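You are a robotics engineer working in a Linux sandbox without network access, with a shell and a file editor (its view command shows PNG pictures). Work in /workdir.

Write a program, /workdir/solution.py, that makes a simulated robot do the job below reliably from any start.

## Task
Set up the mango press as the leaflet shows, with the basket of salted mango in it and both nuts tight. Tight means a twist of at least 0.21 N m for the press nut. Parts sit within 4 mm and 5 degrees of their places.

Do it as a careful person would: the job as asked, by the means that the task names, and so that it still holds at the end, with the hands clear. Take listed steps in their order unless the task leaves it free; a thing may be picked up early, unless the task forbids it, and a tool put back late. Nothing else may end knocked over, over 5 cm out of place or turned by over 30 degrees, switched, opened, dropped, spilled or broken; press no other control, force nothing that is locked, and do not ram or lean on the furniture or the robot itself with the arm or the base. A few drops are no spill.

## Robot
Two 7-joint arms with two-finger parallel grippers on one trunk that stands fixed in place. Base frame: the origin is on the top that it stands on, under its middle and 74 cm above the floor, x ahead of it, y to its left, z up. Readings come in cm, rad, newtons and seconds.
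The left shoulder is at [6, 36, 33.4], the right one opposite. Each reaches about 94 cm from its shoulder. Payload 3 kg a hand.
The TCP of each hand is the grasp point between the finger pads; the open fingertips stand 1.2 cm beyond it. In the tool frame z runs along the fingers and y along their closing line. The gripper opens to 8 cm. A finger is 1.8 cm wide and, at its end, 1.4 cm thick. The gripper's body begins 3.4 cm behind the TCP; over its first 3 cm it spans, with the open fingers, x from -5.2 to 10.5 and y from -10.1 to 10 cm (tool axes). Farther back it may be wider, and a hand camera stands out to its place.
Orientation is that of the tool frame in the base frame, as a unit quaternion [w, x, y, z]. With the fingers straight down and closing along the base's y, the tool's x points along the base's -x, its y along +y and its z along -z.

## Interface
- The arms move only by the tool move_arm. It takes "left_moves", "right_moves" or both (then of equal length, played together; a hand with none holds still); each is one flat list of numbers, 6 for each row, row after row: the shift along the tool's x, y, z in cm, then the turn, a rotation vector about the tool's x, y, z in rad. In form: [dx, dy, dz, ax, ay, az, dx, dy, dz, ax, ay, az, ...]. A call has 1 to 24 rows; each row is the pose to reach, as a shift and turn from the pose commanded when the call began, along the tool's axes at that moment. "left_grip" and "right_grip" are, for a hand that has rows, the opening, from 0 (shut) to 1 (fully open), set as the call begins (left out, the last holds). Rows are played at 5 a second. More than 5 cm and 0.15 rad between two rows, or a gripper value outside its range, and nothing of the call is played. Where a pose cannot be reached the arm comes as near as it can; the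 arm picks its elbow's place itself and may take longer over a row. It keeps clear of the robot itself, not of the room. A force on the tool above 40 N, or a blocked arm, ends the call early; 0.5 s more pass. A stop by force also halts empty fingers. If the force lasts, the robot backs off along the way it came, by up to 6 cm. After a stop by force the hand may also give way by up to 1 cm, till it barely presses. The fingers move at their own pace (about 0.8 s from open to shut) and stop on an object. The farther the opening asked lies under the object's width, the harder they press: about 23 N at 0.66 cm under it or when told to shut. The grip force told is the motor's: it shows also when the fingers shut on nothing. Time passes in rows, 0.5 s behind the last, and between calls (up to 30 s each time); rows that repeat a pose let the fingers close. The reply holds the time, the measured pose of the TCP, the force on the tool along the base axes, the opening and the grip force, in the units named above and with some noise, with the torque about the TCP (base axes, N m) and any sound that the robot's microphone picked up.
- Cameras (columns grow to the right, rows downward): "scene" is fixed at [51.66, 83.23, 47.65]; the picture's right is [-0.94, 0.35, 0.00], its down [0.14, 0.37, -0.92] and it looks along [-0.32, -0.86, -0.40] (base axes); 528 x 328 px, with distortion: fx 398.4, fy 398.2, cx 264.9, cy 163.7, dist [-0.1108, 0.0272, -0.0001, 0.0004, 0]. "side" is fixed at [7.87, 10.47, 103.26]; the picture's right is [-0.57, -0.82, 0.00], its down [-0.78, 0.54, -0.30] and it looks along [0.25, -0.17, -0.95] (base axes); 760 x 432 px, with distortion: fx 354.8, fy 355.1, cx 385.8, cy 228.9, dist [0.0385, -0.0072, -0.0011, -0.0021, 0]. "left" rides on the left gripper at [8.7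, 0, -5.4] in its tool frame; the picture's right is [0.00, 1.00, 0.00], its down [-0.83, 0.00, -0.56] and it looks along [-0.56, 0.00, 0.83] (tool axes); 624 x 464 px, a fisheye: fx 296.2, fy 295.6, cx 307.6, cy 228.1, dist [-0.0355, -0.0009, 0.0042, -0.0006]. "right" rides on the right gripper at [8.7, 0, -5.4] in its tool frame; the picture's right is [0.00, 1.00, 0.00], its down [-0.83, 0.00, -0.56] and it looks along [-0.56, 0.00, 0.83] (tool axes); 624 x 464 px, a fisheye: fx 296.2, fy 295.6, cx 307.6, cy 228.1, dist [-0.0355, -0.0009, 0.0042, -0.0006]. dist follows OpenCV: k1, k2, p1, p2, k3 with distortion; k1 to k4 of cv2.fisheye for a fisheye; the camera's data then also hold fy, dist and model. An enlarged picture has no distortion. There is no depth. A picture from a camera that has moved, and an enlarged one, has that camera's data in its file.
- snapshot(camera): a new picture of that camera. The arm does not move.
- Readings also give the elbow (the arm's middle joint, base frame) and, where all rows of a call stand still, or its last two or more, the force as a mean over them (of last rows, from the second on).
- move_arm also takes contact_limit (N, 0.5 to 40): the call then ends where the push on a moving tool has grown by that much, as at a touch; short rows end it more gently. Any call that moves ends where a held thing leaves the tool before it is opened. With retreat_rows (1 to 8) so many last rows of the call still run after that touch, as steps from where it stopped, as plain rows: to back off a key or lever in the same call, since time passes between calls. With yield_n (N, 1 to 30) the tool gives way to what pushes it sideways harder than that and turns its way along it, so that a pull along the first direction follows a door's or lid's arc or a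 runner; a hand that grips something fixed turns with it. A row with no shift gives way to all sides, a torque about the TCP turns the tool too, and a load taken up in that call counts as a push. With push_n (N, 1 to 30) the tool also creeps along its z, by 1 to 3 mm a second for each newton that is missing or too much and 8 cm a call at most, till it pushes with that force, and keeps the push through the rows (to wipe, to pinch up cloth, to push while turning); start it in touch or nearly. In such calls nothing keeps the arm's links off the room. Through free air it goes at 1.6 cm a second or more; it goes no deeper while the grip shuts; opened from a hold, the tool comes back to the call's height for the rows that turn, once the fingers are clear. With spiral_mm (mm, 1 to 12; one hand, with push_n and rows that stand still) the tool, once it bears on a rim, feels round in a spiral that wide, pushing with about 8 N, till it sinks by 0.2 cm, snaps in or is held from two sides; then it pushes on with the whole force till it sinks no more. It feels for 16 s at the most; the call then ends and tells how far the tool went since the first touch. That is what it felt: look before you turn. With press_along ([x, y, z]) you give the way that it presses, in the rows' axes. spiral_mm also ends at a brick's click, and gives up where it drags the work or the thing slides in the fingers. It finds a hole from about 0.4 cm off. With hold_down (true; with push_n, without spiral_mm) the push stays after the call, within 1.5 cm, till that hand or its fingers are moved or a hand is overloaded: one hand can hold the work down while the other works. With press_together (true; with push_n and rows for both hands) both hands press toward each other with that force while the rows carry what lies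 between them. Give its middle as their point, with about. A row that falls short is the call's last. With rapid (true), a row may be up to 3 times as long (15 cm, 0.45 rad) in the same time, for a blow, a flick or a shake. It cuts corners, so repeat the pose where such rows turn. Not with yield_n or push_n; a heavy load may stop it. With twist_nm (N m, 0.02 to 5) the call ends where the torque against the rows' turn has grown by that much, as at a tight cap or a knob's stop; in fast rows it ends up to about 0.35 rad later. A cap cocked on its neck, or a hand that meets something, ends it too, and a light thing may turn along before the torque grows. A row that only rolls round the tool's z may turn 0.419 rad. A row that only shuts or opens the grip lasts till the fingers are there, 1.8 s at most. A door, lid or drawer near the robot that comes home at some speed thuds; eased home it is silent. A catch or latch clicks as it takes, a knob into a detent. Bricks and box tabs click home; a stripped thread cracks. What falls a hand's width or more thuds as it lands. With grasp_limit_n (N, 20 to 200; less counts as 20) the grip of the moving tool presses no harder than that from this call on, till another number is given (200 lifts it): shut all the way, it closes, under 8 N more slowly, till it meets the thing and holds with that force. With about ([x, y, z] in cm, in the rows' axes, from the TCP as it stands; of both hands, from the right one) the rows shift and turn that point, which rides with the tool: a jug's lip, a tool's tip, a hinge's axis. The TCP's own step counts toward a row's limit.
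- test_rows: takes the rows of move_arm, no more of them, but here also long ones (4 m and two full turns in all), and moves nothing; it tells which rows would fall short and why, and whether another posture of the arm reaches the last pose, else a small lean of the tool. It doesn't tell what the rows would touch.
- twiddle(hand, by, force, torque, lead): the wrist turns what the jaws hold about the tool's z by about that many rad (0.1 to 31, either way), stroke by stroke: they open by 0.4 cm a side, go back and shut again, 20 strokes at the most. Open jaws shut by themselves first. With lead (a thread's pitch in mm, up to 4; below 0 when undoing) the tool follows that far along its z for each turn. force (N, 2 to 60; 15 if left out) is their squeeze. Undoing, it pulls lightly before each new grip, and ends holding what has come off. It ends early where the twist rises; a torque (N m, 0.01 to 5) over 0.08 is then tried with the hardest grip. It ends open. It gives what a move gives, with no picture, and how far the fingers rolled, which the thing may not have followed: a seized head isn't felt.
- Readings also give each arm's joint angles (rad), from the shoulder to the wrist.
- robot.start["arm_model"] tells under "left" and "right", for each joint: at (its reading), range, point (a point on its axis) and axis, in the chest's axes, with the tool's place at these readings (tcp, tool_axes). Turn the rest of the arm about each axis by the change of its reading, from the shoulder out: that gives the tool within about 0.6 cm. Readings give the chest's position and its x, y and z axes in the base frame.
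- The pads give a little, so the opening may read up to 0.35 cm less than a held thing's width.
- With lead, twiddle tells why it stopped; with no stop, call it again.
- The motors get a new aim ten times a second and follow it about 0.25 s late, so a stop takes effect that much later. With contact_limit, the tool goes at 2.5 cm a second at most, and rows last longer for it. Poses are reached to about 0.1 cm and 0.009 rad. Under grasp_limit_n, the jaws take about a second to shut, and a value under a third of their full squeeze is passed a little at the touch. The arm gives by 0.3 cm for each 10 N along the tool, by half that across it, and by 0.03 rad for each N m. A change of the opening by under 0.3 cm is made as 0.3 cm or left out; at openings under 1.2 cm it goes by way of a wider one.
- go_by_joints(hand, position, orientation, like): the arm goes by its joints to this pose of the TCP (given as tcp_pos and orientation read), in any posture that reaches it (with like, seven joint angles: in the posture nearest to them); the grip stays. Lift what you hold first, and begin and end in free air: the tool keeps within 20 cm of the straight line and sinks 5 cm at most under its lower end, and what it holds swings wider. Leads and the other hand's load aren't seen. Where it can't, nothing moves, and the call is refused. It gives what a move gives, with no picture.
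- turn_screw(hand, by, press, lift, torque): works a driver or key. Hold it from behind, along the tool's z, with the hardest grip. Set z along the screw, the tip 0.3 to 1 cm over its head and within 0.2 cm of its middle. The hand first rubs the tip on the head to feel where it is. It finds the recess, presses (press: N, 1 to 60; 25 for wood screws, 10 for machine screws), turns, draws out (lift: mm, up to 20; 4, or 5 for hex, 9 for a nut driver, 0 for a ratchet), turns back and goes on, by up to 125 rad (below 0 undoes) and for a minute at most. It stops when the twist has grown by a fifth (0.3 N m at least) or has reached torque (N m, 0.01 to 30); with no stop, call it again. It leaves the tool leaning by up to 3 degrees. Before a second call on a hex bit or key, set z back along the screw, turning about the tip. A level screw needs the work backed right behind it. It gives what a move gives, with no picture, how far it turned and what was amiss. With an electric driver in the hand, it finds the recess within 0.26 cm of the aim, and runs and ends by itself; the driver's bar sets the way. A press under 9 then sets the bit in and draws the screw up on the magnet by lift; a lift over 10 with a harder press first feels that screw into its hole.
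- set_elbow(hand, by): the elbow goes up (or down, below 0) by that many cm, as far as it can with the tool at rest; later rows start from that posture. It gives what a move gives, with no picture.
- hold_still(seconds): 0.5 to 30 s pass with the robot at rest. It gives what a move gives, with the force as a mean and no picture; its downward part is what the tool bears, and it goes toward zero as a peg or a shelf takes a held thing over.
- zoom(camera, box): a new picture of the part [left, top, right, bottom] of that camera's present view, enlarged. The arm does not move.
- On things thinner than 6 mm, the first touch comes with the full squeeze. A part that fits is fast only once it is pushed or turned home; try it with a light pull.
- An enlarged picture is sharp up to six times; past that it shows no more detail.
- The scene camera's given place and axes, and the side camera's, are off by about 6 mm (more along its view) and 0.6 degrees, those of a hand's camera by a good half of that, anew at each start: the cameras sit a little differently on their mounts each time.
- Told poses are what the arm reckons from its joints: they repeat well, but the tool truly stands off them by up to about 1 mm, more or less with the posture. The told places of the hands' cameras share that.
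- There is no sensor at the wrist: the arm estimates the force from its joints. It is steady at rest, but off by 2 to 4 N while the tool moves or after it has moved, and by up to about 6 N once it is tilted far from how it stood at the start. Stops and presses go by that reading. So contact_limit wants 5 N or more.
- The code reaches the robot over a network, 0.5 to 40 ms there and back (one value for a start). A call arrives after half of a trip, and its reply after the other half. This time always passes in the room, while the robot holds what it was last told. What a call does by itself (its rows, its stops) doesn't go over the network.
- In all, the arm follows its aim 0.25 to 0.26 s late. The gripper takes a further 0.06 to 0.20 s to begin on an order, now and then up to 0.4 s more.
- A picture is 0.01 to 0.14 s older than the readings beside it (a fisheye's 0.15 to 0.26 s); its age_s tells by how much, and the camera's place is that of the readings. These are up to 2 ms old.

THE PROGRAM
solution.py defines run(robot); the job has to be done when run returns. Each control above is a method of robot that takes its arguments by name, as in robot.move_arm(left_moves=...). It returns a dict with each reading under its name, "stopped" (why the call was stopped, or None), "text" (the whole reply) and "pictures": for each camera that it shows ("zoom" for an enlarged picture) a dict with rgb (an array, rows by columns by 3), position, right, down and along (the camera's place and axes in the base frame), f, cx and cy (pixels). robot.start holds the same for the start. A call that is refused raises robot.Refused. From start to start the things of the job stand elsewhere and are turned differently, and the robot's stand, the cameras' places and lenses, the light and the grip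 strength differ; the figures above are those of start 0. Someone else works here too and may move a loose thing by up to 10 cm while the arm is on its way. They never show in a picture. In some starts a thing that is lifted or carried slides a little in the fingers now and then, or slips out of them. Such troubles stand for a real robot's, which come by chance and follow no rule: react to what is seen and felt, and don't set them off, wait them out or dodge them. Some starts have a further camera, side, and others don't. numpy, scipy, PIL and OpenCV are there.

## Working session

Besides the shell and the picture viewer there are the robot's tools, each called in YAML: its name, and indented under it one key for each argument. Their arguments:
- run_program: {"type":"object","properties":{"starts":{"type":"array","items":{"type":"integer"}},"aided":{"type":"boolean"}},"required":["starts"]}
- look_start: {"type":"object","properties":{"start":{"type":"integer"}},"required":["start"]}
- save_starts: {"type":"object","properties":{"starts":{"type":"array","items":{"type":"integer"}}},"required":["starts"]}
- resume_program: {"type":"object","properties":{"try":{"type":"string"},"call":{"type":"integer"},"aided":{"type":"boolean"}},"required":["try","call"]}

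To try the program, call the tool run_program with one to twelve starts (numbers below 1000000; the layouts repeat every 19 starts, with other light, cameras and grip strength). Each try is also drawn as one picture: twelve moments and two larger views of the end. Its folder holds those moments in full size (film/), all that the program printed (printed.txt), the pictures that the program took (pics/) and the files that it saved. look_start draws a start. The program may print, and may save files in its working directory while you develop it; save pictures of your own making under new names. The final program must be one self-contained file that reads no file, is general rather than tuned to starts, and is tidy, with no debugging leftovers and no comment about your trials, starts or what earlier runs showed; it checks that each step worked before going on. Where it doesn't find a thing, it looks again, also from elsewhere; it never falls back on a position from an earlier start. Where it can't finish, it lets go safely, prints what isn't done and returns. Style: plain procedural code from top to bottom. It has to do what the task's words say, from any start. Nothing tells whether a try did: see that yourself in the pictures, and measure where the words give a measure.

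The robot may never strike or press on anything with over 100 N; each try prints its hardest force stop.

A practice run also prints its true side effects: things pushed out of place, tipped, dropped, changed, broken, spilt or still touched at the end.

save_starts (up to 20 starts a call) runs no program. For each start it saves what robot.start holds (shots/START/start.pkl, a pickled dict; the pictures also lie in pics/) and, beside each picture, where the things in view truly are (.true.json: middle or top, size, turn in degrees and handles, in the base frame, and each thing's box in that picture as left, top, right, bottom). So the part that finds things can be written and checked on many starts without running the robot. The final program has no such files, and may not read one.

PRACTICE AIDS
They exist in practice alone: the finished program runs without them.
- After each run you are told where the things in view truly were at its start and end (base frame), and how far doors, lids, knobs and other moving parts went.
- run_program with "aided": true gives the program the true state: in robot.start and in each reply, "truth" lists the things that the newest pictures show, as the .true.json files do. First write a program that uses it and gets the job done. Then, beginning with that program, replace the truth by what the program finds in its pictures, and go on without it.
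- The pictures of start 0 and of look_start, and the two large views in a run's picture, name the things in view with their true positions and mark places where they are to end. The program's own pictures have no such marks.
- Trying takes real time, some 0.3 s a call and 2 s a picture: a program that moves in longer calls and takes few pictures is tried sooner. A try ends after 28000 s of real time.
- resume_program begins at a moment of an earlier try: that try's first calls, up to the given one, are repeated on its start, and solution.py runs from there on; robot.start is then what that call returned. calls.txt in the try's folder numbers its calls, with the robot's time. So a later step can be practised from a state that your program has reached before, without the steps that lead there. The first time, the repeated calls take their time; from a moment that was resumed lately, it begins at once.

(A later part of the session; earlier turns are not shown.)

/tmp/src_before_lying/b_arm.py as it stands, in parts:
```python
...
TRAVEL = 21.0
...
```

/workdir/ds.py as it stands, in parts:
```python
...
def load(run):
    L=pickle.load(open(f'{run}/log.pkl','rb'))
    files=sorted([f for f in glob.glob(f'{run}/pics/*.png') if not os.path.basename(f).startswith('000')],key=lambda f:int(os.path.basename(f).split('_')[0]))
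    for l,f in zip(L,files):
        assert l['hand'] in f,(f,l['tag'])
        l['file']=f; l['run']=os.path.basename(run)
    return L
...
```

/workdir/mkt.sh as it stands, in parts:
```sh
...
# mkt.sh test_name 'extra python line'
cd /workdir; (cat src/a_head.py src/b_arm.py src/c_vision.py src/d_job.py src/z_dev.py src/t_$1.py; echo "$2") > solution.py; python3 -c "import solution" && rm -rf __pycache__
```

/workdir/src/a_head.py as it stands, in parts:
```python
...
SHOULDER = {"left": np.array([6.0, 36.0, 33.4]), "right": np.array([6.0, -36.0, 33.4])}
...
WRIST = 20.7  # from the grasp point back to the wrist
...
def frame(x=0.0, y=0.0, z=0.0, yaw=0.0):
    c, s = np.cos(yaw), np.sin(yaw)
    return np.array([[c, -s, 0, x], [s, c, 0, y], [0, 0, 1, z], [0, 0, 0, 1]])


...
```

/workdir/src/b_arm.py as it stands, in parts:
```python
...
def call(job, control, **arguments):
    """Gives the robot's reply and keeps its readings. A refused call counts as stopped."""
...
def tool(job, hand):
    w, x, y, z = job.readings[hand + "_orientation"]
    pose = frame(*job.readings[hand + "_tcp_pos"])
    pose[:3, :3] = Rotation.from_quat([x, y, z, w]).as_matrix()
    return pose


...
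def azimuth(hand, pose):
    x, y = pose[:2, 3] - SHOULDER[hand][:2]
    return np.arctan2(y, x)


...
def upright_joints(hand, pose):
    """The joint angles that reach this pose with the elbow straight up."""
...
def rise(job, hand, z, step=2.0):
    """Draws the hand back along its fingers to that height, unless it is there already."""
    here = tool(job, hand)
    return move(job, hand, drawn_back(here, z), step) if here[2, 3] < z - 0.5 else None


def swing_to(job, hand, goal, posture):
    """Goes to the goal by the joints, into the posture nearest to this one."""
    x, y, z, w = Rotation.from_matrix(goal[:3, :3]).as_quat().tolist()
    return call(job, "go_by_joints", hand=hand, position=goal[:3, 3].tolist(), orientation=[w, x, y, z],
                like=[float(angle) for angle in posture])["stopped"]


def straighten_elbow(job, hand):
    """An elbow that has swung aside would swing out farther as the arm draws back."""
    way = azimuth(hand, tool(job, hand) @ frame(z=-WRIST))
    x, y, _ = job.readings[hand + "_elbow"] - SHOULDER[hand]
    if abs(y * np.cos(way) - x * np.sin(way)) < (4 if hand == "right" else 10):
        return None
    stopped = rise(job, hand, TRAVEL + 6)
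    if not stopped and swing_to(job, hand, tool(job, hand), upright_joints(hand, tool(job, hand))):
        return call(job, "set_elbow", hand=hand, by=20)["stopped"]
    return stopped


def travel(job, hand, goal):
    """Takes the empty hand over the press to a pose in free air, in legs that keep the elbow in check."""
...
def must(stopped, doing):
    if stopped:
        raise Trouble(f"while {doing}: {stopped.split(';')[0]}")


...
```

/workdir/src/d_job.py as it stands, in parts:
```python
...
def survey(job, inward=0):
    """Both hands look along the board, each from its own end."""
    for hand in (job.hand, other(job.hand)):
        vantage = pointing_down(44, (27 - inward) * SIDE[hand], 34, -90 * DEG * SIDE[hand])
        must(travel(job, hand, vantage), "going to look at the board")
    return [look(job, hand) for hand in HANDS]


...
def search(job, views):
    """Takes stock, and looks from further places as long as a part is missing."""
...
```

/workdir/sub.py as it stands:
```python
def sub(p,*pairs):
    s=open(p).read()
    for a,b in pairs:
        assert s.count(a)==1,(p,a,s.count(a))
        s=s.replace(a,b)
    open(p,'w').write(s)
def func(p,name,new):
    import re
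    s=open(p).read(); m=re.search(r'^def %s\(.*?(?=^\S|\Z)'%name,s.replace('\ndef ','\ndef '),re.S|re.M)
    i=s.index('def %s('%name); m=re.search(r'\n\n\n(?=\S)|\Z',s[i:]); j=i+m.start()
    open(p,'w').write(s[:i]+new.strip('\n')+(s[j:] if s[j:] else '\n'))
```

```bash
cd /workdir && python3 - <<'E'
from sub import *
func('src/b_arm.py','straighten_elbow','''def straighten_elbow(job, hand):
    """A twisted upper arm would swing the elbow out farther and farther as the arm draws back."""
    way = azimuth(hand, tool(job, hand) @ frame(z=-WRIST))
    x, y, _ = job.readings[hand + "_elbow"] - SHOULDER[hand]
    swing = max(abs(y * np.cos(way) - x * np.sin(way)), 16 * abs(job.readings[hand + "_joint angles"][2]))
    if swing < (4 if hand == "right" else 10):
        return None
    stopped = rise(job, hand, TRAVEL + 6)
    if not stopped and swing_to(job, hand, tool(job, hand), upright_joints(hand, tool(job, hand))):
        return call(job, "set_elbow", hand=hand, by=20)["stopped"]
    return stopped
''')
sub('src/d_job.py',('''        must(travel(job, hand, vantage), "going to look at the board")
''','''        if travel(job, hand, vantage):
            must(travel(job, hand, vantage), "going to look at the board")
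'''))
E
grep -h "go_by_joints\|set_elbow\|ELBOW" runs/053_*/log.txt | cut -c1-200 | head -40; cat src/c_vision.py
```

```text
[21 p2] go_by_joints ('right', [-1.99, -34.71, 65.11], [1.02, -39.3, 65.49], [0.59, -0.44, 0.0, 2.7, -0.01, 0.88, 0.25]) 
[672 p65] go_by_joints ('left', [-3.39, 27.4, 63.51], [5.99, 35.7, 66.11], [0.89, -0.25, 0.02, 2.52, 0.02, 0.87, -0.6]) 
[724 p73] go_by_joints ('right', [9.0, -52.6, 61.29], [0.79, -41.49, 65.21], [0.68, -0.49, -0.12, 2.71, 0.13, 0.99, -2.12]) 
[731 p74] go_by_joints ('right', [-5.3, -37.29, 63.99], [-1.49, -42.31, 64.6], [0.69, -0.56, -0.01, 2.78, -0.0, 0.92, -0.19]) 
[21 p2] go_by_joints ('right', [1.5, -34.22, 65.69], [4.1, -37.31, 66.0], [0.7, -0.32, 0.02, 2.59, 0.01, 0.88, 0.38]) 
[242 p30] go_by_joints ('right', [17.49, -22.59, 60.9], [13.5, -20.59, 61.2], [1.13, 0.3, -0.02, 1.84, 0.0, 1.01, -1.06]) 
[21 p2] go_by_joints ('right', [0.61, -33.3, 65.5], [4.12, -37.4, 66.0], [0.71, -0.33, 0.02, 2.6, 0.0, 0.88, 0.4]) 
[961 p80] go_by_joints ('left', [19.11, 38.5, 63.19], [8.4, 32.1, 65.7], [0.95, -0.11, 0.04, 2.37, 0.02, 0.89, -1.36]) 
[21 p2] go_by_joints ('right', [1.41, -34.08, 65.71], [4.11, -37.31, 66.01], [0.7, -0.33, 0.02, 2.6, 0.01, 0.87, 0.38]) 
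[250 p31] go_by_joints ('right', [17.61, -22.76, 60.88], [13.39, -20.82, 61.32], [1.13, 0.29, -0.02, 1.85, -0.0, 1.0, -1.07]) 
[989 p78] go_by_joints ('left', [21.1, 39.29, 62.2], [8.4, 31.8, 65.71], [0.88, -0.11, 0.1, 2.36, 0.01, 0.89, -1.33]) 
[22 p2] go_by_joints ('right', [0.51, -33.39, 65.51], [3.93, -37.5, 66.0], [0.69, -0.33, 0.03, 2.6, 0.01, 0.88, 0.38]) 
# ---------------------------------------------------------------- seeing

def look(job, hand):
    call(job, "hold_still", seconds=0.5)
    picture = call(job, "snapshot", camera=hand)["pictures"][hand]
    return make_view(picture, job.mount[hand], job.white[hand], tool(job, hand), opening(job, hand))


def make_view(picture, mount, white, tool_pose, width):
    """A picture with the camera's true place, a map of its texture and the shape of the hand in it."""
    told = np.eye(4)
    told[:3] = np.column_stack([picture[key] for key in ("right", "down", "along", "position")])
    image = cv2.GaussianBlur(picture["rgb"].astype(np.float32), (0, 0), 0.6)
    slope = [cv2.Sobel(image, -1, *axis) / 8 for axis in ((1, 0), (0, 1))]
    busy = np.sqrt((slope[0] ** 2 + slope[1] ** 2).mean(-1)) / (image.mean(-1) + 25)
    hand = [(0, 0, (2.6, 10.2), -12.0, -3.4)]
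    for sign in (-1, 1):
        hand += [(0, sign * (width / 2 + 0.7), (0.9, 0.7), -0.7, 1.2),
                 (0, sign * (width / 2 + 1.7), (1.1, 1.2), -3.4, -0.6)]
    return Record(lens=picture, image=image, busy=busy, white=white, eye=told @ mount, tool=tool_pose, hand=hand)


def project(view, points):
    """Where the points show in the fisheye picture."""
    x, y, z = np.moveaxis(apply(inverse(view.eye), points), -1, 0)
    lens, off_axis = view.lens, np.hypot(x, y) + 1e-9
    angle = np.arctan2(off_axis, z)
    scale = angle * np.polyval([*lens["dist"][::-1], 1], np.minimum(angle, 1.3) ** 2) / off_axis
    return np.stack([lens["cx"] + lens["f"] * x * scale, lens["cy"] + lens["fy"] * y * scale], -1)


def sample(image, pixels):
    pixels = pixels.astype(np.float32)
    return cv2.remap(image, pixels[..., 0], pixels[..., 1], cv2.INTER_LINEAR, borderMode=cv2.BORDER_REPLICATE)


def behind(points, eye, tiers, pose, margin):
    """Which of the points this shape hides from the eye."""
    start = apply(inverse(pose), points)
    ray = apply(inverse(pose), eye[:3, 3]) - start + 1e-9
    hidden = np.zeros(start.shape[:-1], bool)
    for x, y, size, bottom, top in tiers:
        half = np.r_[np.broadcast_to(size, 2), (top - bottom) / 2] + margin
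        offset = start - [x, y, (top + bottom) / 2]
        crossings = (-offset - half * np.sign(ray)) / ray, (-offset + half * np.sign(ray)) / ray
        first, last = np.maximum(crossings[0].max(-1), 0), np.minimum(crossings[1].min(-1), 1)
        hit = first < last
        if np.isscalar(size):
            nearest = -(offset * ray)[..., :2].sum(-1) / (ray[..., :2] ** 2).sum(-1)
            closest = offset + np.clip(nearest, first, last)[..., None] * ray
            hit &= np.linalg.norm(closest[..., :2], axis=-1) < half[0]
        hidden |= hit
    return hidden


def in_sight(view, points, screens):
    """Which of the points the picture shows; screens are the things that may hide them."""
    pixels = project(view, points)
    height, width = view.image.shape[:2]
    shown = ((pixels > 4) & (pixels < [width - 5, height - 5])).all(-1)
    shown &= np.linalg.norm(pixels - [width / 2, height / 2], axis=-1) < 0.485 * width
    shown &= ~behind(points, view.eye, view.hand, view.tool, 0.1)
    for name, pose in screens:
        shown &= ~behind(points, view.eye, SHAPES[name], pose, 0.15)
    return shown


def edges(view, name, pose):
    """Points on the edges that this part turns to the camera, and their directions."""
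    camera = apply(inverse(pose), view.eye[:3, 3])
    spacing = np.clip(np.linalg.norm(camera) / 60, 0.15, 0.6)
    points, directions = [], []
    rings = list(MARKS.get(name, []))
    for x, y, size, bottom, top in SHAPES[name]:
        rings += [(x, y, size, bottom), (x, y, size, top)]
        across = camera[:2] - [x, y]
        if np.isscalar(size) and np.linalg.norm(across) > 1.2 * size:
            heights = np.arange(bottom + spacing, top - spacing / 2, spacing)
            for sign in (-1, 1):
                angle = np.arctan2(across[1], across[0]) + sign * np.arccos(size / np.linalg.norm(across))
                points += [(x + size * np.cos(angle), y + size * np.sin(angle), z) for z in heights]
                directions += [(0, 0, 1)] * len(heights)
    for x, y, size, z in rings:
        ring, normals = outline(size, spacing)
        points += list(ring + [x, y, z])
        directions += list(np.cross([0, 0, 1], normals))
    points, directions = np.array(points), np.array(directions)
    shown = ~behind(apply(pose, points), view.eye, SHAPES[name], pose, -0.02)
    return points[shown], directions[shown]


def edge_marks(view, name, pose_at, guess, screens, reach):
    """Looks across each edge of the model for edges in the picture.

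    Gives their offsets in pixels, their strengths, and how the offsets change with the
    numbers that set the pose.
    """
    pose = pose_at(guess)
    points, directions = edges(view, name, pose)
    shown = in_sight(view, apply(pose, points), screens)
    points, directions = points[shown], directions[shown]
    if not shown.any():
        return np.zeros((0, 5)), np.zeros((0, 5)), np.zeros((0, len(guess)))
    pixels = project(view, apply(pose, points))
    along = project(view, apply(pose, points + 0.01 * directions)) - pixels
    along /= np.linalg.norm(along, axis=1, keepdims=True) + 1e-9
    across = along[:, ::-1] * [1, -1]
    slopes = np.stack([((project(view, apply(pose_at(guess + step), points)) - pixels) * across).sum(1)
                       for step in 1e-4 * np.eye(len(guess))], -1) / 1e-4
    offsets = np.arange(-reach - 7, reach + 7.1, 0.5)
    lines = pixels[:, None] + offsets[:, None] * across[:, None]
    colours = np.mean([sample(view.image, lines + step * along[:, None]) for step in (-1.2, 0, 1.2)], 0)
    change = np.sqrt(((colours[:, 2:] - colours[:, :-2]) ** 2).mean(-1))
    contrast = change / (colours[:, 1:-1].mean(-1) + 25)
    # A true outline is plain on one side at least, which the granite's specks are not.
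    busy = cv2.blur(sample(view.busy, lines[:, 1:-1]), (7, 1))
    clutter = np.minimum(busy[:, 3:-23], busy[:, 23:-3])
    before, here, after = change[:, 12:-14], change[:, 13:-13], change[:, 14:-12]
    contrast = contrast[:, 13:-13] * ((here > before) & (here >= after))
    strengths = contrast ** 2 / (contrast ** 2 + 0.02 ** 2 + (2 * clutter) ** 2)
    places = offsets[14:-14] + 0.25 * (after - before) / np.maximum(2 * here - before - after, 1e-6)
    best = np.argsort(-strengths, axis=1)[:, :5]
    return np.take_along_axis(places, best, 1), np.take_along_axis(strengths, best, 1), slopes


def agreement(places, strengths, expected, blur):
    """How well each edge in the picture bears out the offset that is expected of it."""
    return strengths * np.exp(-0.5 * ((places - expected[..., None]) / blur) ** 2)


def fit(sights, spread, reach=8, search=True):
    """The numbers, each about 0 within its spread, that lay the models on the pictures.

    A sight is (view, name, pose as a function of the numbers, screens). Also gives the
    share of the edges that was found and how many points were in sight.
    """
    spread = np.asarray(spread, float)
    guess = np.zeros(len(spread))
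    for reach, blurs in ((reach, np.geomspace(2.5 if search else reach / 2, 1, 8)), (4, (1.0, 0.8, 0.7, 0.7))):
        marks = [edge_marks(view, name, pose_at, guess, screens, reach) for view, name, pose_at, screens in sights]
        places, strengths, slopes = (np.concatenate(column) for column in zip(*marks))
        if len(places) < 12:
            return guess, 0.0, len(places)
        steps = np.zeros((1, len(spread)))
        if search:
            steps = np.random.default_rng(0).normal(size=(600, len(spread))) * spread
            steps[0] = 0
            merit = agreement(places, strengths, steps @ slopes.T, 1.5).max(-1).mean(-1)
            steps, search = steps[np.argsort(-merit)[:12]], False
        for blur in blurs:
            weights = agreement(places, strengths, steps @ slopes.T, blur) ** 2
            normal = np.einsum("sn,ni,nj->sij", weights.max(-1), slopes, slopes) + np.diag(spread ** -2)
            targets = (weights * places).sum(-1) / (weights.sum(-1) + 1e-12)
            pull = (weights.max(-1) * targets) @ slopes - guess / spread ** 2
            steps = np.linalg.solve(normal, pull[..., None])[..., 0]
        support = agreement(places, strengths, steps @ slopes.T, 0.8).max(-1).mean(-1)
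        best = np.argmax(support - 0.002 * (((guess + steps) / spread) ** 2).sum(-1))
        guess = guess + steps[best]
    return guess, support[best], len(places)


def refine(view, name, pose, screens, spread, reach=8):
    """The part's pose, free by that spread in each of its six ways, and the fit's support."""
    spread = np.maximum(spread, 1e-5)
    change, support, _ = fit([(view, name, lambda change: pose @ nudge(change), screens)], spread, reach)
    return pose @ nudge(change), support


def tinted(view, pixels, name):
    """Which of the pixels have the look of this thing's top face. The bed's granite is speckled."""
    red, green, blue = np.moveaxis(np.log((sample(view.image, pixels) + 8) / view.white), -1, 0)
    hue, saturation = np.arctan2(green - blue, red - green) / DEG, np.hypot(green - blue, red - green)
    (h0, h1), (s0, s1) = TINTS[name]
    fits = (h0 <= hue) & (hue <= h1) & (s0 <= saturation) & (saturation <= s1)
    if name == "bed":
        fits &= sample(cv2.medianBlur(view.busy, 5), pixels) > 0.02
    return fits


def top_face(name):
    """Points spread over the top of the thing's widest tier."""
    _, _, size, _, top = SHAPES[name][0]
    return np.vstack([outline(share * np.asarray(size)[()], 0.2)[0] for share in (0.55, 0.85)]) + [0, 0, top]


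def board_colour(view, board):
    """How the board's white comes out in this camera, with green as 1."""
    face = apply(board, top_face("board"))
    colours = sample(view.image, project(view, face)[None])[0][in_sight(view, face, [])] + 8
    return np.median(colours / colours[:, 1:2], 0)


def scan(view, name, foot, yaws, area, screens, count):
    """The likeliest poses of a thing that stands at this height, by its top face seen from above.

    The area is (x from, x to, y from, y to).
    """
    _, _, size, _, top = SHAPES[name][0]
    cell = 0.2 if np.min(size) < 6 else 0.5
    xs, ys = np.arange(*area[:2], cell), np.arange(*area[2:], cell)
    grid = np.stack(np.broadcast_arrays(xs[:, None], ys, foot + top), -1)
    shown = in_sight(view, grid, screens).astype(np.float32)
    pixels = project(view, grid)
    image = sample(cv2.GaussianBlur(view.image, (0, 0), 4 * cell), pixels)
    dx, dy = (cv2.Sobel(image, -1, *axis) / 8 for axis in ((0, 1), (1, 0)))
    power = (dx ** 2 + dy ** 2).mean(-1) + (0.025 * (image.mean(-1) + 25)) ** 2
    layers = [(dx ** 2 - dy ** 2).mean(-1) / power, (2 * dx * dy).mean(-1) / power, 1, tinted(view, pixels, name)]
    layers = [(layer * shown).astype(np.float32) for layer in layers]
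    rings = [(0, 0, size)] + [mark[:3] for mark in MARKS.get(name, []) if abs(mark[3] - top) < 0.1]
    half = int(np.linalg.norm(size) / cell) + 2
    best, best_yaw = np.zeros(shown.shape), np.zeros(shown.shape)
    for yaw in yaws:
        kernels = np.zeros((5, 2 * half + 1, 2 * half + 1), np.float32)
        for x, y, ring in rings:
            points, normals = outline(ring, cell / 2)
            nx, ny, _ = apply(frame(yaw=yaw), normals).T
            cells = tuple(np.rint(apply(frame(yaw=yaw), points + [x, y, 0])[:, :2].T / cell + half).astype(int))
            for kernel, weight in zip(kernels, (nx ** 2 - ny ** 2, 2 * nx * ny, 1)):
                np.add.at(kernel, cells, weight / np.sqrt(len(points)))
        face = apply(frame(yaw=yaw), top_face(name))
        np.add.at(kernels[3], tuple(np.rint(face[:, :2].T / cell + half).astype(int)), 1 / len(face))
        kernels[:3] /= kernels[2].sum()
        a, b, seen, tint = (cv2.filter2D(layer, -1, kernel, borderType=cv2.BORDER_CONSTANT)
                            for layer, kernel in zip(layers, kernels))
        score = (a + b) / np.maximum(seen, 0.7) * (0.3 + 0.7 * np.minimum(1, tint / np.maximum(seen, 0.5)))
        best, best_yaw = np.maximum(best, score), np.where(score > best, yaw, best_yaw)
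    peaks = np.argwhere((best == cv2.dilate(best, np.ones((9, 9)))) & (best > 0.1))
    peaks = sorted(map(tuple, peaks), key=lambda peak: -best[peak])[:count]
    return [(frame(xs[i], ys[j], foot, best_yaw[i, j]), best[i, j]) for i, j in peaks]


def tint_share(view, name, pose, screens):
    """How much of the thing's top face shows, and in its own colour."""
    face = apply(pose, top_face(name))
    shown = in_sight(view, face, screens)
    return (tinted(view, project(view, face)[None], name)[0] & shown).sum() / max(shown.sum(), 0.5 * len(face))


def merit(view, name, pose, screens, support):
    """How sure it is that the thing stands there: by its edges, its colour and its dark holes."""
    sure = support * min(1, 0.2 + tint_share(view, name, pose, screens) * (2 if name == "basket" else 1))
    if name in ("bar", "nut", "upturned nut") and not on_its_side(pose):
        spots, red = np.vstack([outline(0.2, 1)[0], np.zeros(3)]), view.image[..., 0]
        holes = apply(pose, np.array([spots + [x, y, z] for x, y, _, z in MARKS[name] if z > 1]))
        face = np.median(sample(red, project(view, apply(pose, top_face(name)))[None]))
        sure *= 0.3 + 0.7 * np.mean(sample(red, project(view, holes)).min(-1) < 0.8 * face)
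    return sure


def standing(job):
    """The press and all that is on it."""
    return [("bed", job.bed)] + [(name, job.bed @ pose) for name, pose in job.built]


def tipped(view, name, pose, way, tilt):
    """A level part tipped that way by that angle, and still where this view shows it."""
    _, _, size, bottom, top = SHAPES[name][0]
    guess = pose @ frame(yaw=way) @ pitch(tilt) @ frame(yaw=0 if np.isscalar(size) else -way)
    guess[2, 3] += pose[2, 3] - apply(guess, outline(size, 0.5)[0])[:, 2].min()
    old = apply(pose, np.array([0, 0, top])) - view.eye[:3, 3]
    new = apply(guess, np.array([0, 0, top - (top - bottom) * (1 - np.cos(tilt)) / 2])) - view.eye[:3, 3]
    return frame(*(old * new[2] / old[2] - new)) @ guess


def locate(job, view, name, guess, screens, spread):
    """Lays the model of a loose part on the picture, near the guess. Gives its pose and merit.

    A part that has fallen may be upside down, lie on its side or lean on its neighbour.
    """
    size = SHAPES[name][0][2]
    x, y, _ = np.abs(apply(inverse(job.board), guess[:3, 3]))
    ground = BOARD_TOP if x < 12.5 and y < 33.5 else 0
    turn = 0 if np.isscalar(size) else spread / 12
    reach = round(np.clip(2.5 * spread * view.lens["f"] / np.linalg.norm(view.eye[:3, 3] - guess[:3, 3]), 5, 18))
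    if tilt_of(guess) < 2 * DEG:
        level = frame(*guess[:2, 3], ground, yaw_of(guess))
        hits = []
        for shape in (name, "upturned nut") if name == job.upset == "nut" else (name,):
            pose, support = refine(view, shape, level, screens, [spread, spread, 0.03, 0, 0, turn], reach)
            hits.append((pose, merit(view, shape, pose, screens, support)))
        return max(hits, key=lambda hit: hit[1])
    if on_its_side(guess):
        pose, spreads = at_height(guess, ground + size), np.array([0.03, spread, spread, 0.1, 0, 0])
    else:
        pose, spreads = guess, np.array([spread, spread, 0.2, 0.07, 0.07, turn])
    for scale in (1, 0.4):
        pose, support = refine(view, name, pose, screens, scale * spreads, reach)
    rests = abs(apply(pose, outline(size, 0.5)[0])[:, 2].min() - ground) < 0.6
    return pose, rests * (merit(view, name, pose, screens, support) - (0 if name == "nut" else 0.08))


def find(job, view, name, screens):
    """Searches the work area for a part. Gives poses and merits, the best first."""
    def judged(guess):
        pose, sure = locate(job, view, name, guess, screens, 0.35)
        ray = view.eye[:3, 3] - pose[:3, 3]
        return pose, sure * min(1, ray[2] / np.linalg.norm(ray) / 0.7) ** 2

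    x, y = job.board[:2, 3]
    yaws = np.arange(0, 180, 4) * DEG if name == "bar" else [0]
    guesses = scan(view, name, BOARD_TOP, yaws, (x - 25, x + 19, y - 46, y + 46), screens, 6)
    found = sorted((judged(guess) for guess, _ in guesses), key=lambda hit: -hit[1])
    if found and found[0][1] < 0.5:
        tips = [(way, 13) for way in range(0, 360, 45) if name != "nut"]
        if name == job.upset and name in RIGHTINGS:
            tips += [(way, 90) for way in range(0, 360, 20)]
        found += [judged(tipped(view, name, pose, way * DEG, tilt * DEG))
                  for pose, sure in found[:2] for way, tilt in tips if sure > 0.12 or tilt == 90]
    return sorted(found, key=lambda hit: -hit[1])


def calibrate(views, bed, board):
    """Finds how the camera sits on the hand from its views of the bed and the board.

    The numbers are six for the camera, three each for the bed and the board, and three
    for the arm's own error in each view.
    """
    def pose_at(index, base, first):
        def pose(t):
            eye, (x, y, yaw) = views[index].eye, t[first:first + 3]
            arm = frame(*t[12 + 3 * index:15 + 3 * index])
            return eye @ inverse(eye @ nudge(t[:6])) @ arm @ base @ frame(x, y, 0, yaw)
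        return pose

    sights = [(view, "bed", pose_at(i, bed, 6), []) for i, view in enumerate(views)]
    sights += [(view, "board", pose_at(i, board, 9), [("bed", bed)]) for i, view in enumerate(views)]
    spread = [0.25, 0.25, 0.6] + [0.006] * 3 + [0.5, 0.5, 0.02] * 2 + [0.02] * 3 * len(views)
    t, support, _ = fit(sights, spread, 18, search=False)
    return nudge(t[:6]), bed @ frame(t[6], t[7], 0, t[8]), board @ frame(t[9], t[10], 0, t[11]), support


def find_base(views, name):
    """Finds the board or the bare bed in these views, or gives None."""
    foot, step = (0, 2) if name == "board" else (BOARD_TOP, 5)
    best, most = None, SURE
    for view in views:
        for guess, _ in scan(view, name, foot, np.arange(-20, 21, step) * DEG, (0, 65, -60, 60), [], 3):
            fits = [refine(each, name, guess, [], [0.7, 0.7, 0.03, 0, 0, 0.03], 14) for each in views]
            sure = np.mean([merit(each, name, pose, [], support) for each, (pose, support) in zip(views, fits)])
            if sure > most:
                best, most = at_height(fits[0][0], foot), sure
    return best


def fit_press(job, view, guess, screens, spread):
    """Lays the model of the press as built so far on the picture. Gives the bed's pose and the support."""
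    base = at_height(guess, BOARD_TOP)
    pieces = [("bed", np.eye(4))] + job.built
    sights = [(view, name, lambda t, piece=piece: base @ frame(*t) @ piece,
               screens + [(kind, base @ pose) for kind, pose in pieces if pose is not piece])
              for name, piece in pieces]
    t, support, _ = fit(sights, [spread, spread, 0.06, spread / 20], 8 if spread < 0.3 else 18)
    return base @ frame(*t), support


def track_press(job, view, screens):
    """Notes where the press stands now. Tells whether it could be made out."""
    bed, support = fit_press(job, view, job.bed, screens, 0.15)
    if support < 0.45:
        x, y = job.bed[:2, 3]
        yaws = yaw_of(job.bed) + np.arange(-30, 31, 5) * DEG
        for guess, _ in scan(view, "bed", BOARD_TOP, yaws, (x - 15, x + 15, y - 20, y + 20), screens, 3):
            rough, _ = fit_press(job, view, guess, screens, 0.7)
            elsewhere, better = fit_press(job, view, rough, screens, 0.15)
            if better > max(support + 0.03, 0.42):
                bed, support = elsewhere, better
    if support > SURE:
        job.bed = bed
    return support > SURE


def see_held(view, name, hold):
    """How the part lies in the fingers, and the fit's support. The long bar may have swivelled far."""
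    def fitted(guess):
        t, support, _ = fit([(view, name, lambda t: view.tool @ nudge(t) @ guess, [])], spread, 18)
        return nudge(t) @ guess, support

    spread = [0.15, 0.08, 0.3, 0.004] + ([0.02, 0.03] if name == "bar" else [0.008, 1e-5])
    fits = [fitted(hold)]
    if name == "bar" and fits[0][1] < 0.6:
        fits += [fitted(pitch(angle) @ hold) for angle in np.arange(-28, 29, 4) * DEG]
    return max(fits, key=lambda each: each[1])


def is_upturned(view, hold):
    """Whether the held nut shows the boss on its underside."""
    return see_held(view, "upturned nut", hold)[1] > see_held(view, "nut", hold)[1] - 0.03


def shows_seated(job, view, name, seat):
    """Whether the picture shows the part on its seat on the press."""
    if not track_press(job, view, [(name, job.bed @ seat)]):
        return False
    pose, support = refine(view, name, job.bed @ seat, standing(job), [0.1, 0.1, 0.3, 0.02, 0.02, 0.01], 14)
    error = inverse(job.bed @ seat) @ pose
    return (support > 0.42 and tint_share(view, name, pose, []) > 0.2
            and apart(error, np.eye(4)) < 0.4 and error[2, 3] < 0.45 and tilt_of(error) < 5 * DEG)
```

save_starts:
  starts: [19,20,21,22,23,24,25,26,27,28,29,30,31,32,33,34,35,36,37,38]

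```text
shots/19: start.pkl, pics/000_scene.true.json, pics/000_right.true.json, pics/000_left.true.json, pics/000_side.true.json
shots/20: start.pkl, pics/000_scene.true.json, pics/000_right.true.json, pics/000_left.true.json, pics/000_side.true.json
shots/21: start.pkl, pics/000_scene.true.json, pics/000_right.true.json, pics/000_left.true.json, pics/000_side.true.json
shots/22: start.pkl, pics/000_scene.true.json, pics/000_right.true.json, pics/000_left.true.json, pics/000_side.true.json
shots/23: start.pkl, pics/000_scene.true.json, pics/000_right.true.json, pics/000_left.true.json, pics/000_side.true.json
shots/24: start.pkl, pics/000_scene.true.json, pics/000_right.true.json, pics/000_left.true.json, pics/000_side.true.json
shots/25: start.pkl, pics/000_scene.true.json, pics/000_right.true.json, pics/000_left.true.json, pics/000_side.true.json
shots/26: start.pkl, pics/000_scene.true.json, pics/000_right.true.json, pics/000_left.true.json, pics/000_side.true.json
shots/27: start.pkl, pics/000_scene.true.json, pics/000_right.true.json, pics/000_left.true.json, pics/000_side.true.json
shots/28: start.pkl, pics/000_scene.true.json, pics/000_right.true.json, pics/000_left.true.json, pics/000_side.true.json
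shots/29: start.pkl, pics/000_scene.true.json, pics/000_right.true.json, pics/000_left.true.json, pics/000_side.true.json
shots/30: start.pkl, pics/000_scene.true.json, pics/000_right.true.json, pics/000_left.true.json, pics/000_side.true.json
shots/31: start.pkl, pics/000_scene.true.json, pics/000_right.true.json, pics/000_left.true.json, pics/000_side.true.json
shots/32: start.pkl, pics/000_scene.true.json, pics/000_right.true.json, pics/000_left.true.json, pics/000_side.true.json
shots/33: start.pkl, pics/000_scene.true.json, pics/000_right.true.json, pics/000_left.true.json, pics/000_side.true.json
shots/34: start.pkl, pics/000_scene.true.json, pics/000_right.true.json, pics/000_left.true.json, pics/000_side.true.json
shots/35: start.pkl, pics/000_scene.true.json, pics/000_right.true.json, pics/000_left.true.json, pics/000_side.true.json
shots/36: start.pkl, pics/000_scene.true.json, pics/000_right.true.json, pics/000_left.true.json, pics/000_side.true.json
shots/37: start.pkl, pics/000_scene.true.json, pics/000_right.true.json, pics/000_left.true.json, pics/000_side.true.json
shots/38: start.pkl, pics/000_scene.true.json, pics/000_right.true.json, pics/000_left.true.json, pics/000_side.true.json
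```

save_starts:
  starts: [39,40,41,42,43,44,45,46,47,48,49,50,51,52,53,54,55,56,57,58]

```text
shots/39: start.pkl, pics/000_scene.true.json, pics/000_right.true.json, pics/000_left.true.json, pics/000_side.true.json
shots/40: start.pkl, pics/000_scene.true.json, pics/000_right.true.json, pics/000_left.true.json, pics/000_side.true.json
shots/41: start.pkl, pics/000_scene.true.json, pics/000_right.true.json, pics/000_left.true.json, pics/000_side.true.json
shots/42: start.pkl, pics/000_scene.true.json, pics/000_right.true.json, pics/000_left.true.json, pics/000_side.true.json
shots/43: start.pkl, pics/000_scene.true.json, pics/000_right.true.json, pics/000_left.true.json, pics/000_side.true.json
shots/44: start.pkl, pics/000_scene.true.json, pics/000_right.true.json, pics/000_left.true.json, pics/000_side.true.json
shots/45: start.pkl, pics/000_scene.true.json, pics/000_right.true.json, pics/000_left.true.json, pics/000_side.true.json
shots/46: start.pkl, pics/000_scene.true.json, pics/000_right.true.json, pics/000_left.true.json, pics/000_side.true.json
shots/47: start.pkl, pics/000_scene.true.json, pics/000_right.true.json, pics/000_left.true.json, pics/000_side.true.json
shots/48: start.pkl, pics/000_scene.true.json, pics/000_right.true.json, pics/000_left.true.json, pics/000_side.true.json
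shots/49: start.pkl, pics/000_scene.true.json, pics/000_right.true.json, pics/000_left.true.json, pics/000_side.true.json
shots/50: start.pkl, pics/000_scene.true.json, pics/000_right.true.json, pics/000_left.true.json, pics/000_side.true.json
shots/51: start.pkl, pics/000_scene.true.json, pics/000_right.true.json, pics/000_left.true.json, pics/000_side.true.json
shots/52: start.pkl, pics/000_scene.true.json, pics/000_right.true.json, pics/000_left.true.json, pics/000_side.true.json
shots/53: start.pkl, pics/000_scene.true.json, pics/000_right.true.json, pics/000_left.true.json, pics/000_side.true.json
shots/54: start.pkl, pics/000_scene.true.json, pics/000_right.true.json, pics/000_left.true.json, pics/000_side.true.json
shots/55: start.pkl, pics/000_scene.true.json, pics/000_right.true.json, pics/000_left.true.json, pics/000_side.true.json
shots/56: start.pkl, pics/000_scene.true.json, pics/000_right.true.json, pics/000_left.true.json, pics/000_side.true.json
shots/57: start.pkl, pics/000_scene.true.json, pics/000_right.true.json, pics/000_left.true.json, pics/000_side.true.json
shots/58: start.pkl, pics/000_scene.true.json, pics/000_right.true.json, pics/000_left.true.json, pics/000_side.true.json
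```

```bash
cd /workdir && python3 - <<'E'
import pickle,glob,os,numpy as np,json
for d in sorted(glob.glob('shots/*'),key=lambda s:int(os.path.basename(s))):
    s=pickle.load(open(d+'/start.pkl','rb'))
    r,l=s['right_joint angles'],s['left_joint angles']
    if abs(r[2])>0.15 or abs(l[2])>0.15 or s['right_tcp_pos'][1]<-38 or s['right_tcp_pos'][1]>-8: print(os.path.basename(d),s['right_tcp_pos'],s['right_elbow'],r,'| L',s['left_tcp_pos'],l)
E
grep -n "9.0, -52.6" runs/053_*/log.txt | cut -c1-80; grep -B22 -A12 "9.0, -52.6" runs/053_start104/log.txt | cut -c1-220
```

```text
7 [48.87, -20.98, 28.81] [6.11, -33.2, 65.89] [-0.019, -0.239, 0.349, 2.44, 0.101, 0.93, 0.258] | L [52.26, 20.0, 27.63] [0.218, -0.105, 0.115, 2.344, 0.016, 0.901, 0.321]
9 [43.72, -37.68, 29.13] [-1.21, -35.3, 65.3] [-0.068, -0.478, 0.023, 2.665, 0.012, 0.953, -0.056] | L [54.34, 6.21, 26.02] [0.866, 0.145, -0.321, 2.087, 0.058, 0.918, 0.511]
11 [64.51, -22.0, 36.47] [18.29, -33.38, 63.52] [0.154, 0.141, 0.087, 1.805, -0.014, 1.197, 0.243] | L [51.96, 20.83, 25.92] [0.072, -0.096, 0.246, 2.381, 0.031, 0.855, 0.297]
13 [55.58, -6.81, 26.58] [17.29, -29.81, 63.38] [0.45, 0.152, 0.084, 2.054, -0.017, 0.937, 0.545] | L [50.63, 44.13, 27.31] [-0.185, -0.204, 0.005, 2.463, 0.002, 0.883, -0.182]
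18 [60.3, -19.13, 30.47] [16.61, -32.98, 64.19] [0.211, 0.089, 0.094, 2.032, -0.01, 1.023, 0.309] | L [48.44, 26.04, 26.66] [0.017, -0.253, 0.213, 2.525, 0.068, 0.864, 0.178]
25 [47.3, -20.59, 32.14] [2.98, -32.39, 65.71] [-0.084, -0.337, 0.419, 2.429, 0.157, 1.028, 0.232] | L [56.11, 31.83, 32.46] [0.002, -0.124, 0.08, 2.234, 0.012, 1.031, 0.075]
28 [50.75, -44.03, 27.22] [7.8, -36.19, 66.0] [-0.195, -0.201, 0.016, 2.463, 0.005, 0.881, -0.18] | L [57.89, 5.49, 28.22] [0.412, 0.209, 0.127, 1.93, -0.031, 1.004, 0.553]
30 [49.18, -20.97, 32.17] [5.49, -34.9, 65.99] [0.183, -0.262, 0.145, 2.382, 0.044, 1.016, 0.3] | L [46.8, 26.89, 29.44] [0.031, -0.353, 0.183, 2.541, 0.077, 0.949, 0.159]
32 [48.17, -5.69, 35.99] [11.19, -34.79, 65.61] [1.22, -0.126, -0.576, 2.119, -0.077, 1.131, 0.681] | L [50.92, 37.63, 35.45] [-0.035, -0.311, -0.002, 2.346, 0.0, 1.11, -0.037]
34 [58.84, -34.78, 34.02] [12.21, -35.91, 65.51] [0.03, -0.063, -0.005, 2.122, -0.002, 1.082, 0.024] | L [51.28, 15.21, 29.16] [0.002, -0.11, 0.422, 2.297, 0.054, 0.944, 0.387]
43 [49.62, -29.65, 28.34] [5.82, -35.4, 66.11] [0.065, -0.26, 0.079, 2.489, 0.026, 0.913, 0.124] | L [53.39, 16.83, 26.51] [0.141, -0.026, 0.243, 2.285, 0.009, 0.885, 0.379]
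50 [61.13, -28.17, 33.47] [15.0, -34.8, 64.79] [0.066, 0.026, 0.075, 2.03, -0.002, 1.086, 0.141] | L [47.98, 21.86, 32.93] [0.101, -0.316, 0.211, 2.412, 0.077, 1.042, 0.265]
70 [55.72, -4.83, 32.75] [16.4, -29.89, 63.81] [0.466, 0.122, 0.098, 1.927, -0.01, 1.096, 0.569] | L [55.65, 37.65, 28.56] [-0.007, -0.096, -0.026, 2.309, -0.003, 0.929, -0.031]
89 [48.24, -5.14, 35.75] [11.69, -34.82, 65.49] [1.365, -0.122, -0.71, 2.108, -0.087, 1.127, 0.696] | L [49.14, 32.93, 30.82] [0.047, -0.318, 0.023, 2.478, 0.009, 0.983, 0.063]
runs/053_start104/log.txt:134:[724 p73] go_by_joints ('right', [9.0, -52.6, 61.2
[653 p63]   press [33.1, -6.32, 0.82] 0.3 0.61 err [0.1, 0.18, 0.02] tilt 0 yaw 0
[653 p63]   seated nut [0.0, -0.02, 0.06] 0.5 0.66 err [0.08, 0.18, 0.09] tilt 0 yaw 117
[660 p63]   grip 27.2 2.92
[666 p64]   after seated nut err [0.06, 0.18, 0.02] tilt 0 yaw 116 bed [([33.0, -6.5], 0)]
[667 p65]   press [33.06, -6.25, 0.81] 0.2 0.62 err [0.06, 0.25, 0.01] tilt 0 yaw 0
[667 p65]   seated nut [0.02, -0.01, 0.07] 0.7 0.67 err [0.04, 0.27, 0.08] tilt 0 yaw 116
[672 p65] go_by_joints ('left', [-3.39, 27.4, 63.51], [5.99, 35.7, 66.11], [0.89, -0.25, 0.02, 2.52, 0.02, 0.87, -0.6]) 
[676 p65] PLAN nut right [43.26, -35.65, 2.29] 0 -> 150 lean 10 cost 8.4 room 1.5
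[680 p66]   locate nut [43.21, -35.65, 0.8] 0.76 err [-0.09, 0.05, 0.0] tilt 0 yaw -82
[692 p67]   locate nut [43.31, -35.66, 0.82] 0.6 err [0.01, 0.04, 0.02] tilt 0 yaw -82
[697 p67]   grip 34.8 2.9
[701 p68]   held upturned nut [0.23, 0.02, 1.03] [-0.01, 0.03, 0.0] foot 19.93 0.33 open 2.9 
[701 p68]   held nut [0.24, 0.06, 1.49] [0.02, -0.02, -0.0] foot 19.47 0.74 open 2.9 err [-0.1, 0.07, 0.07] tilt 0 yaw -82
[703 p69]   held nut [0.28, 0.0, 1.45] [0.04, -0.1, -0.0] foot 19.67 0.74 open 2.9 err [-0.11, 0.06, 0.07] tilt 1 yaw -82
[709 p70]   held nut [0.15, -0.04, 1.43] [-0.05, 0.51, 0.0] foot 19.71 0.76 open 2.9 err [0.01, 0.05, 0.11] tilt 1 yaw 68
[709 p70]   press [32.94, -6.39, 0.9] 0.1 0.64 err [-0.06, 0.11, 0.1] tilt 0 yaw 0
[712 p71]   held nut [0.18, -0.03, 1.42] [-0.04, 0.16, 0.0] foot 17.45 0.76 open 2.9 err [-0.09, 0.04, 0.15] tilt 0 yaw 69
[712 p71]   press [32.91, -6.41, 0.92] -0.0 0.63 err [-0.09, 0.09, 0.12] tilt 0 yaw 0
[717 p71]   stop move_arm stopped in row 6 (right hand): the force on the tool changed by as much as was asked; the commanded pose now l [32.96, -14.31, 17.72] [2.1, 0.6, 1.9]
[718 p72]   held nut [0.23, -0.02, 1.42] [-0.01, 0.27, 0.0] foot 16.28 0.76 open 2.89 err [-0.05, 0.03, 0.18] tilt 0 yaw 69
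[721 p73]   press [32.88, -6.44, 0.91] -0.1 0.61 err [-0.12, 0.06, 0.11] tilt 0 yaw 0
[721 p73]   seated nut [0.0, -0.01, 0.04] 0.2 0.76 err [-0.13, 0.06, 0.15] tilt 0 yaw 69
[724 p73] go_by_joints ('right', [9.0, -52.6, 61.29], [0.79, -41.49, 65.21], [0.68, -0.49, -0.12, 2.71, 0.13, 0.99, -2.12]) 
[729 p74]   press [32.93, -6.43, 0.78] -0.0 0.65 err [-0.07, 0.07, -0.02] tilt 0 yaw 0
[729 p74]   seated nut [-0.04, -0.01, 0.1] 0.3 0.7 err [-0.06, 0.02, 0.08] tilt 0 yaw 69
[731 p74] go_by_joints ('right', [-5.3, -37.29, 63.99], [-1.49, -42.31, 64.6], [0.69, -0.56, -0.01, 2.78, -0.0, 0.92, -0.19]) 
[735 p75]   press [32.92, -6.4, 0.85] -0.1 0.62 err [-0.08, 0.1, 0.05] tilt 0 yaw 0
[735 p75]   seated nut [-0.04, 0.01, 0.1] 1.2 0.63 err [-0.11, 0.06, 0.15] tilt 0 yaw 69
[806 p75] twiddle {'hand': 'right', 'by': 17.5, 'lead': 1.25, 'torque': 0.24} 17.506 7 None [32.99, -14.31, 16.81] [2.6, 0.9, 1.7] [-0.12, 0.06, 0.09]
[811 p76]   press [32.9, -6.42, 0.81] -0.1 0.66 err [-0.1, 0.08, 0.01] tilt 0 yaw 0
[811 p76]   seated nut [-0.03, -0.02, 0.05] 1.1 0.67 err [-0.1, 0.06, 0.01] tilt 0 yaw 147
[883 p76] twiddle {'hand': 'right', 'by': 17.5, 'lead': 1.25, 'torque': 0.24} 17.506 7 None [32.91, -14.31, 16.89] [2.9, -0.1, -0.5] [-0.1, 0.31, 0.14]
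[887 p77]   press [32.91, -6.43, 0.81] -0.1 0.65 err [-0.09, 0.07, 0.01] tilt 0 yaw 0
[887 p77]   seated nut [-0.01, -0.02, 0.05] 1.1 0.65 err [0.01, 0.06, 0.06] tilt 0 yaw -139
[911 p77] twiddle {'hand': 'right', 'by': 7.0, 'lead': 1.25, 'torque': 0.24} 2.723 3 the twist at the wrist rose to the torque asked for [32.87, -14.32, 17.22] [2.2, -0.4, 0.9] [-0.02, -0.01, 0.01]
```

```bash
cd /workdir && grep -c "ELBOW" runs/04[7-9]_*/log.txt runs/05*/log.txt 2>/dev/null | grep -v ":0"; grep -H "ELBOW" runs/04[7-9]_*/log.txt runs/05*/log.txt | cut -c1-160 | head -20; echo; grep -H "go_by_joints ('right'" runs/04[7-9]_*/log.txt runs/05*/log.txt | python3 -c "
import sys,re
for l in sys.stdin:
    m=re.search(r\"'right', \[([^\]]*)\]\",l); y=float(m.group(1).split(',')[1])
    if y<-41: print(l[:170].strip())"; grep -H "forearm\|blocked" runs/04[7-9]_*/log.txt runs/05*/log.txt runs/049*/printed.txt | cut -c1-200
```

```text
runs/047_start76/log.txt:[657 p54] go_by_joints ('right', [0.19, -43.1, 64.7], [-1.3, -37.79, 65.18], [0.24, -0.49, -0.01, 2.54, -0.0, 1.1, -1.34])
runs/050_start104/log.txt:[665 p58] go_by_joints ('right', [6.91, -49.81, 63.0], [0.9, -41.4, 65.21], [0.68, -0.48, -0.12, 2.71, 0.13, 1.0, -2.11])
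runs/053_start104/log.txt:[724 p73] go_by_joints ('right', [9.0, -52.6, 61.29], [0.79, -41.49, 65.21], [0.68, -0.49, -0.12, 2.71, 0.13, 0.99, -2.12])
runs/053_start89/log.txt:[8 p0]   stop move_arm stopped in row 9 (right hand): the arm was blocked (forearm on something outside); the commanded pose is now t [43.97, 27.04, 34.0] [0.6, -0.8, -0.4]
runs/053_start89/log.txt:[8 p0] LET GO while going to look at the board: stopped in row 9 (right hand): the arm was blocked (forearm on something outside)
```

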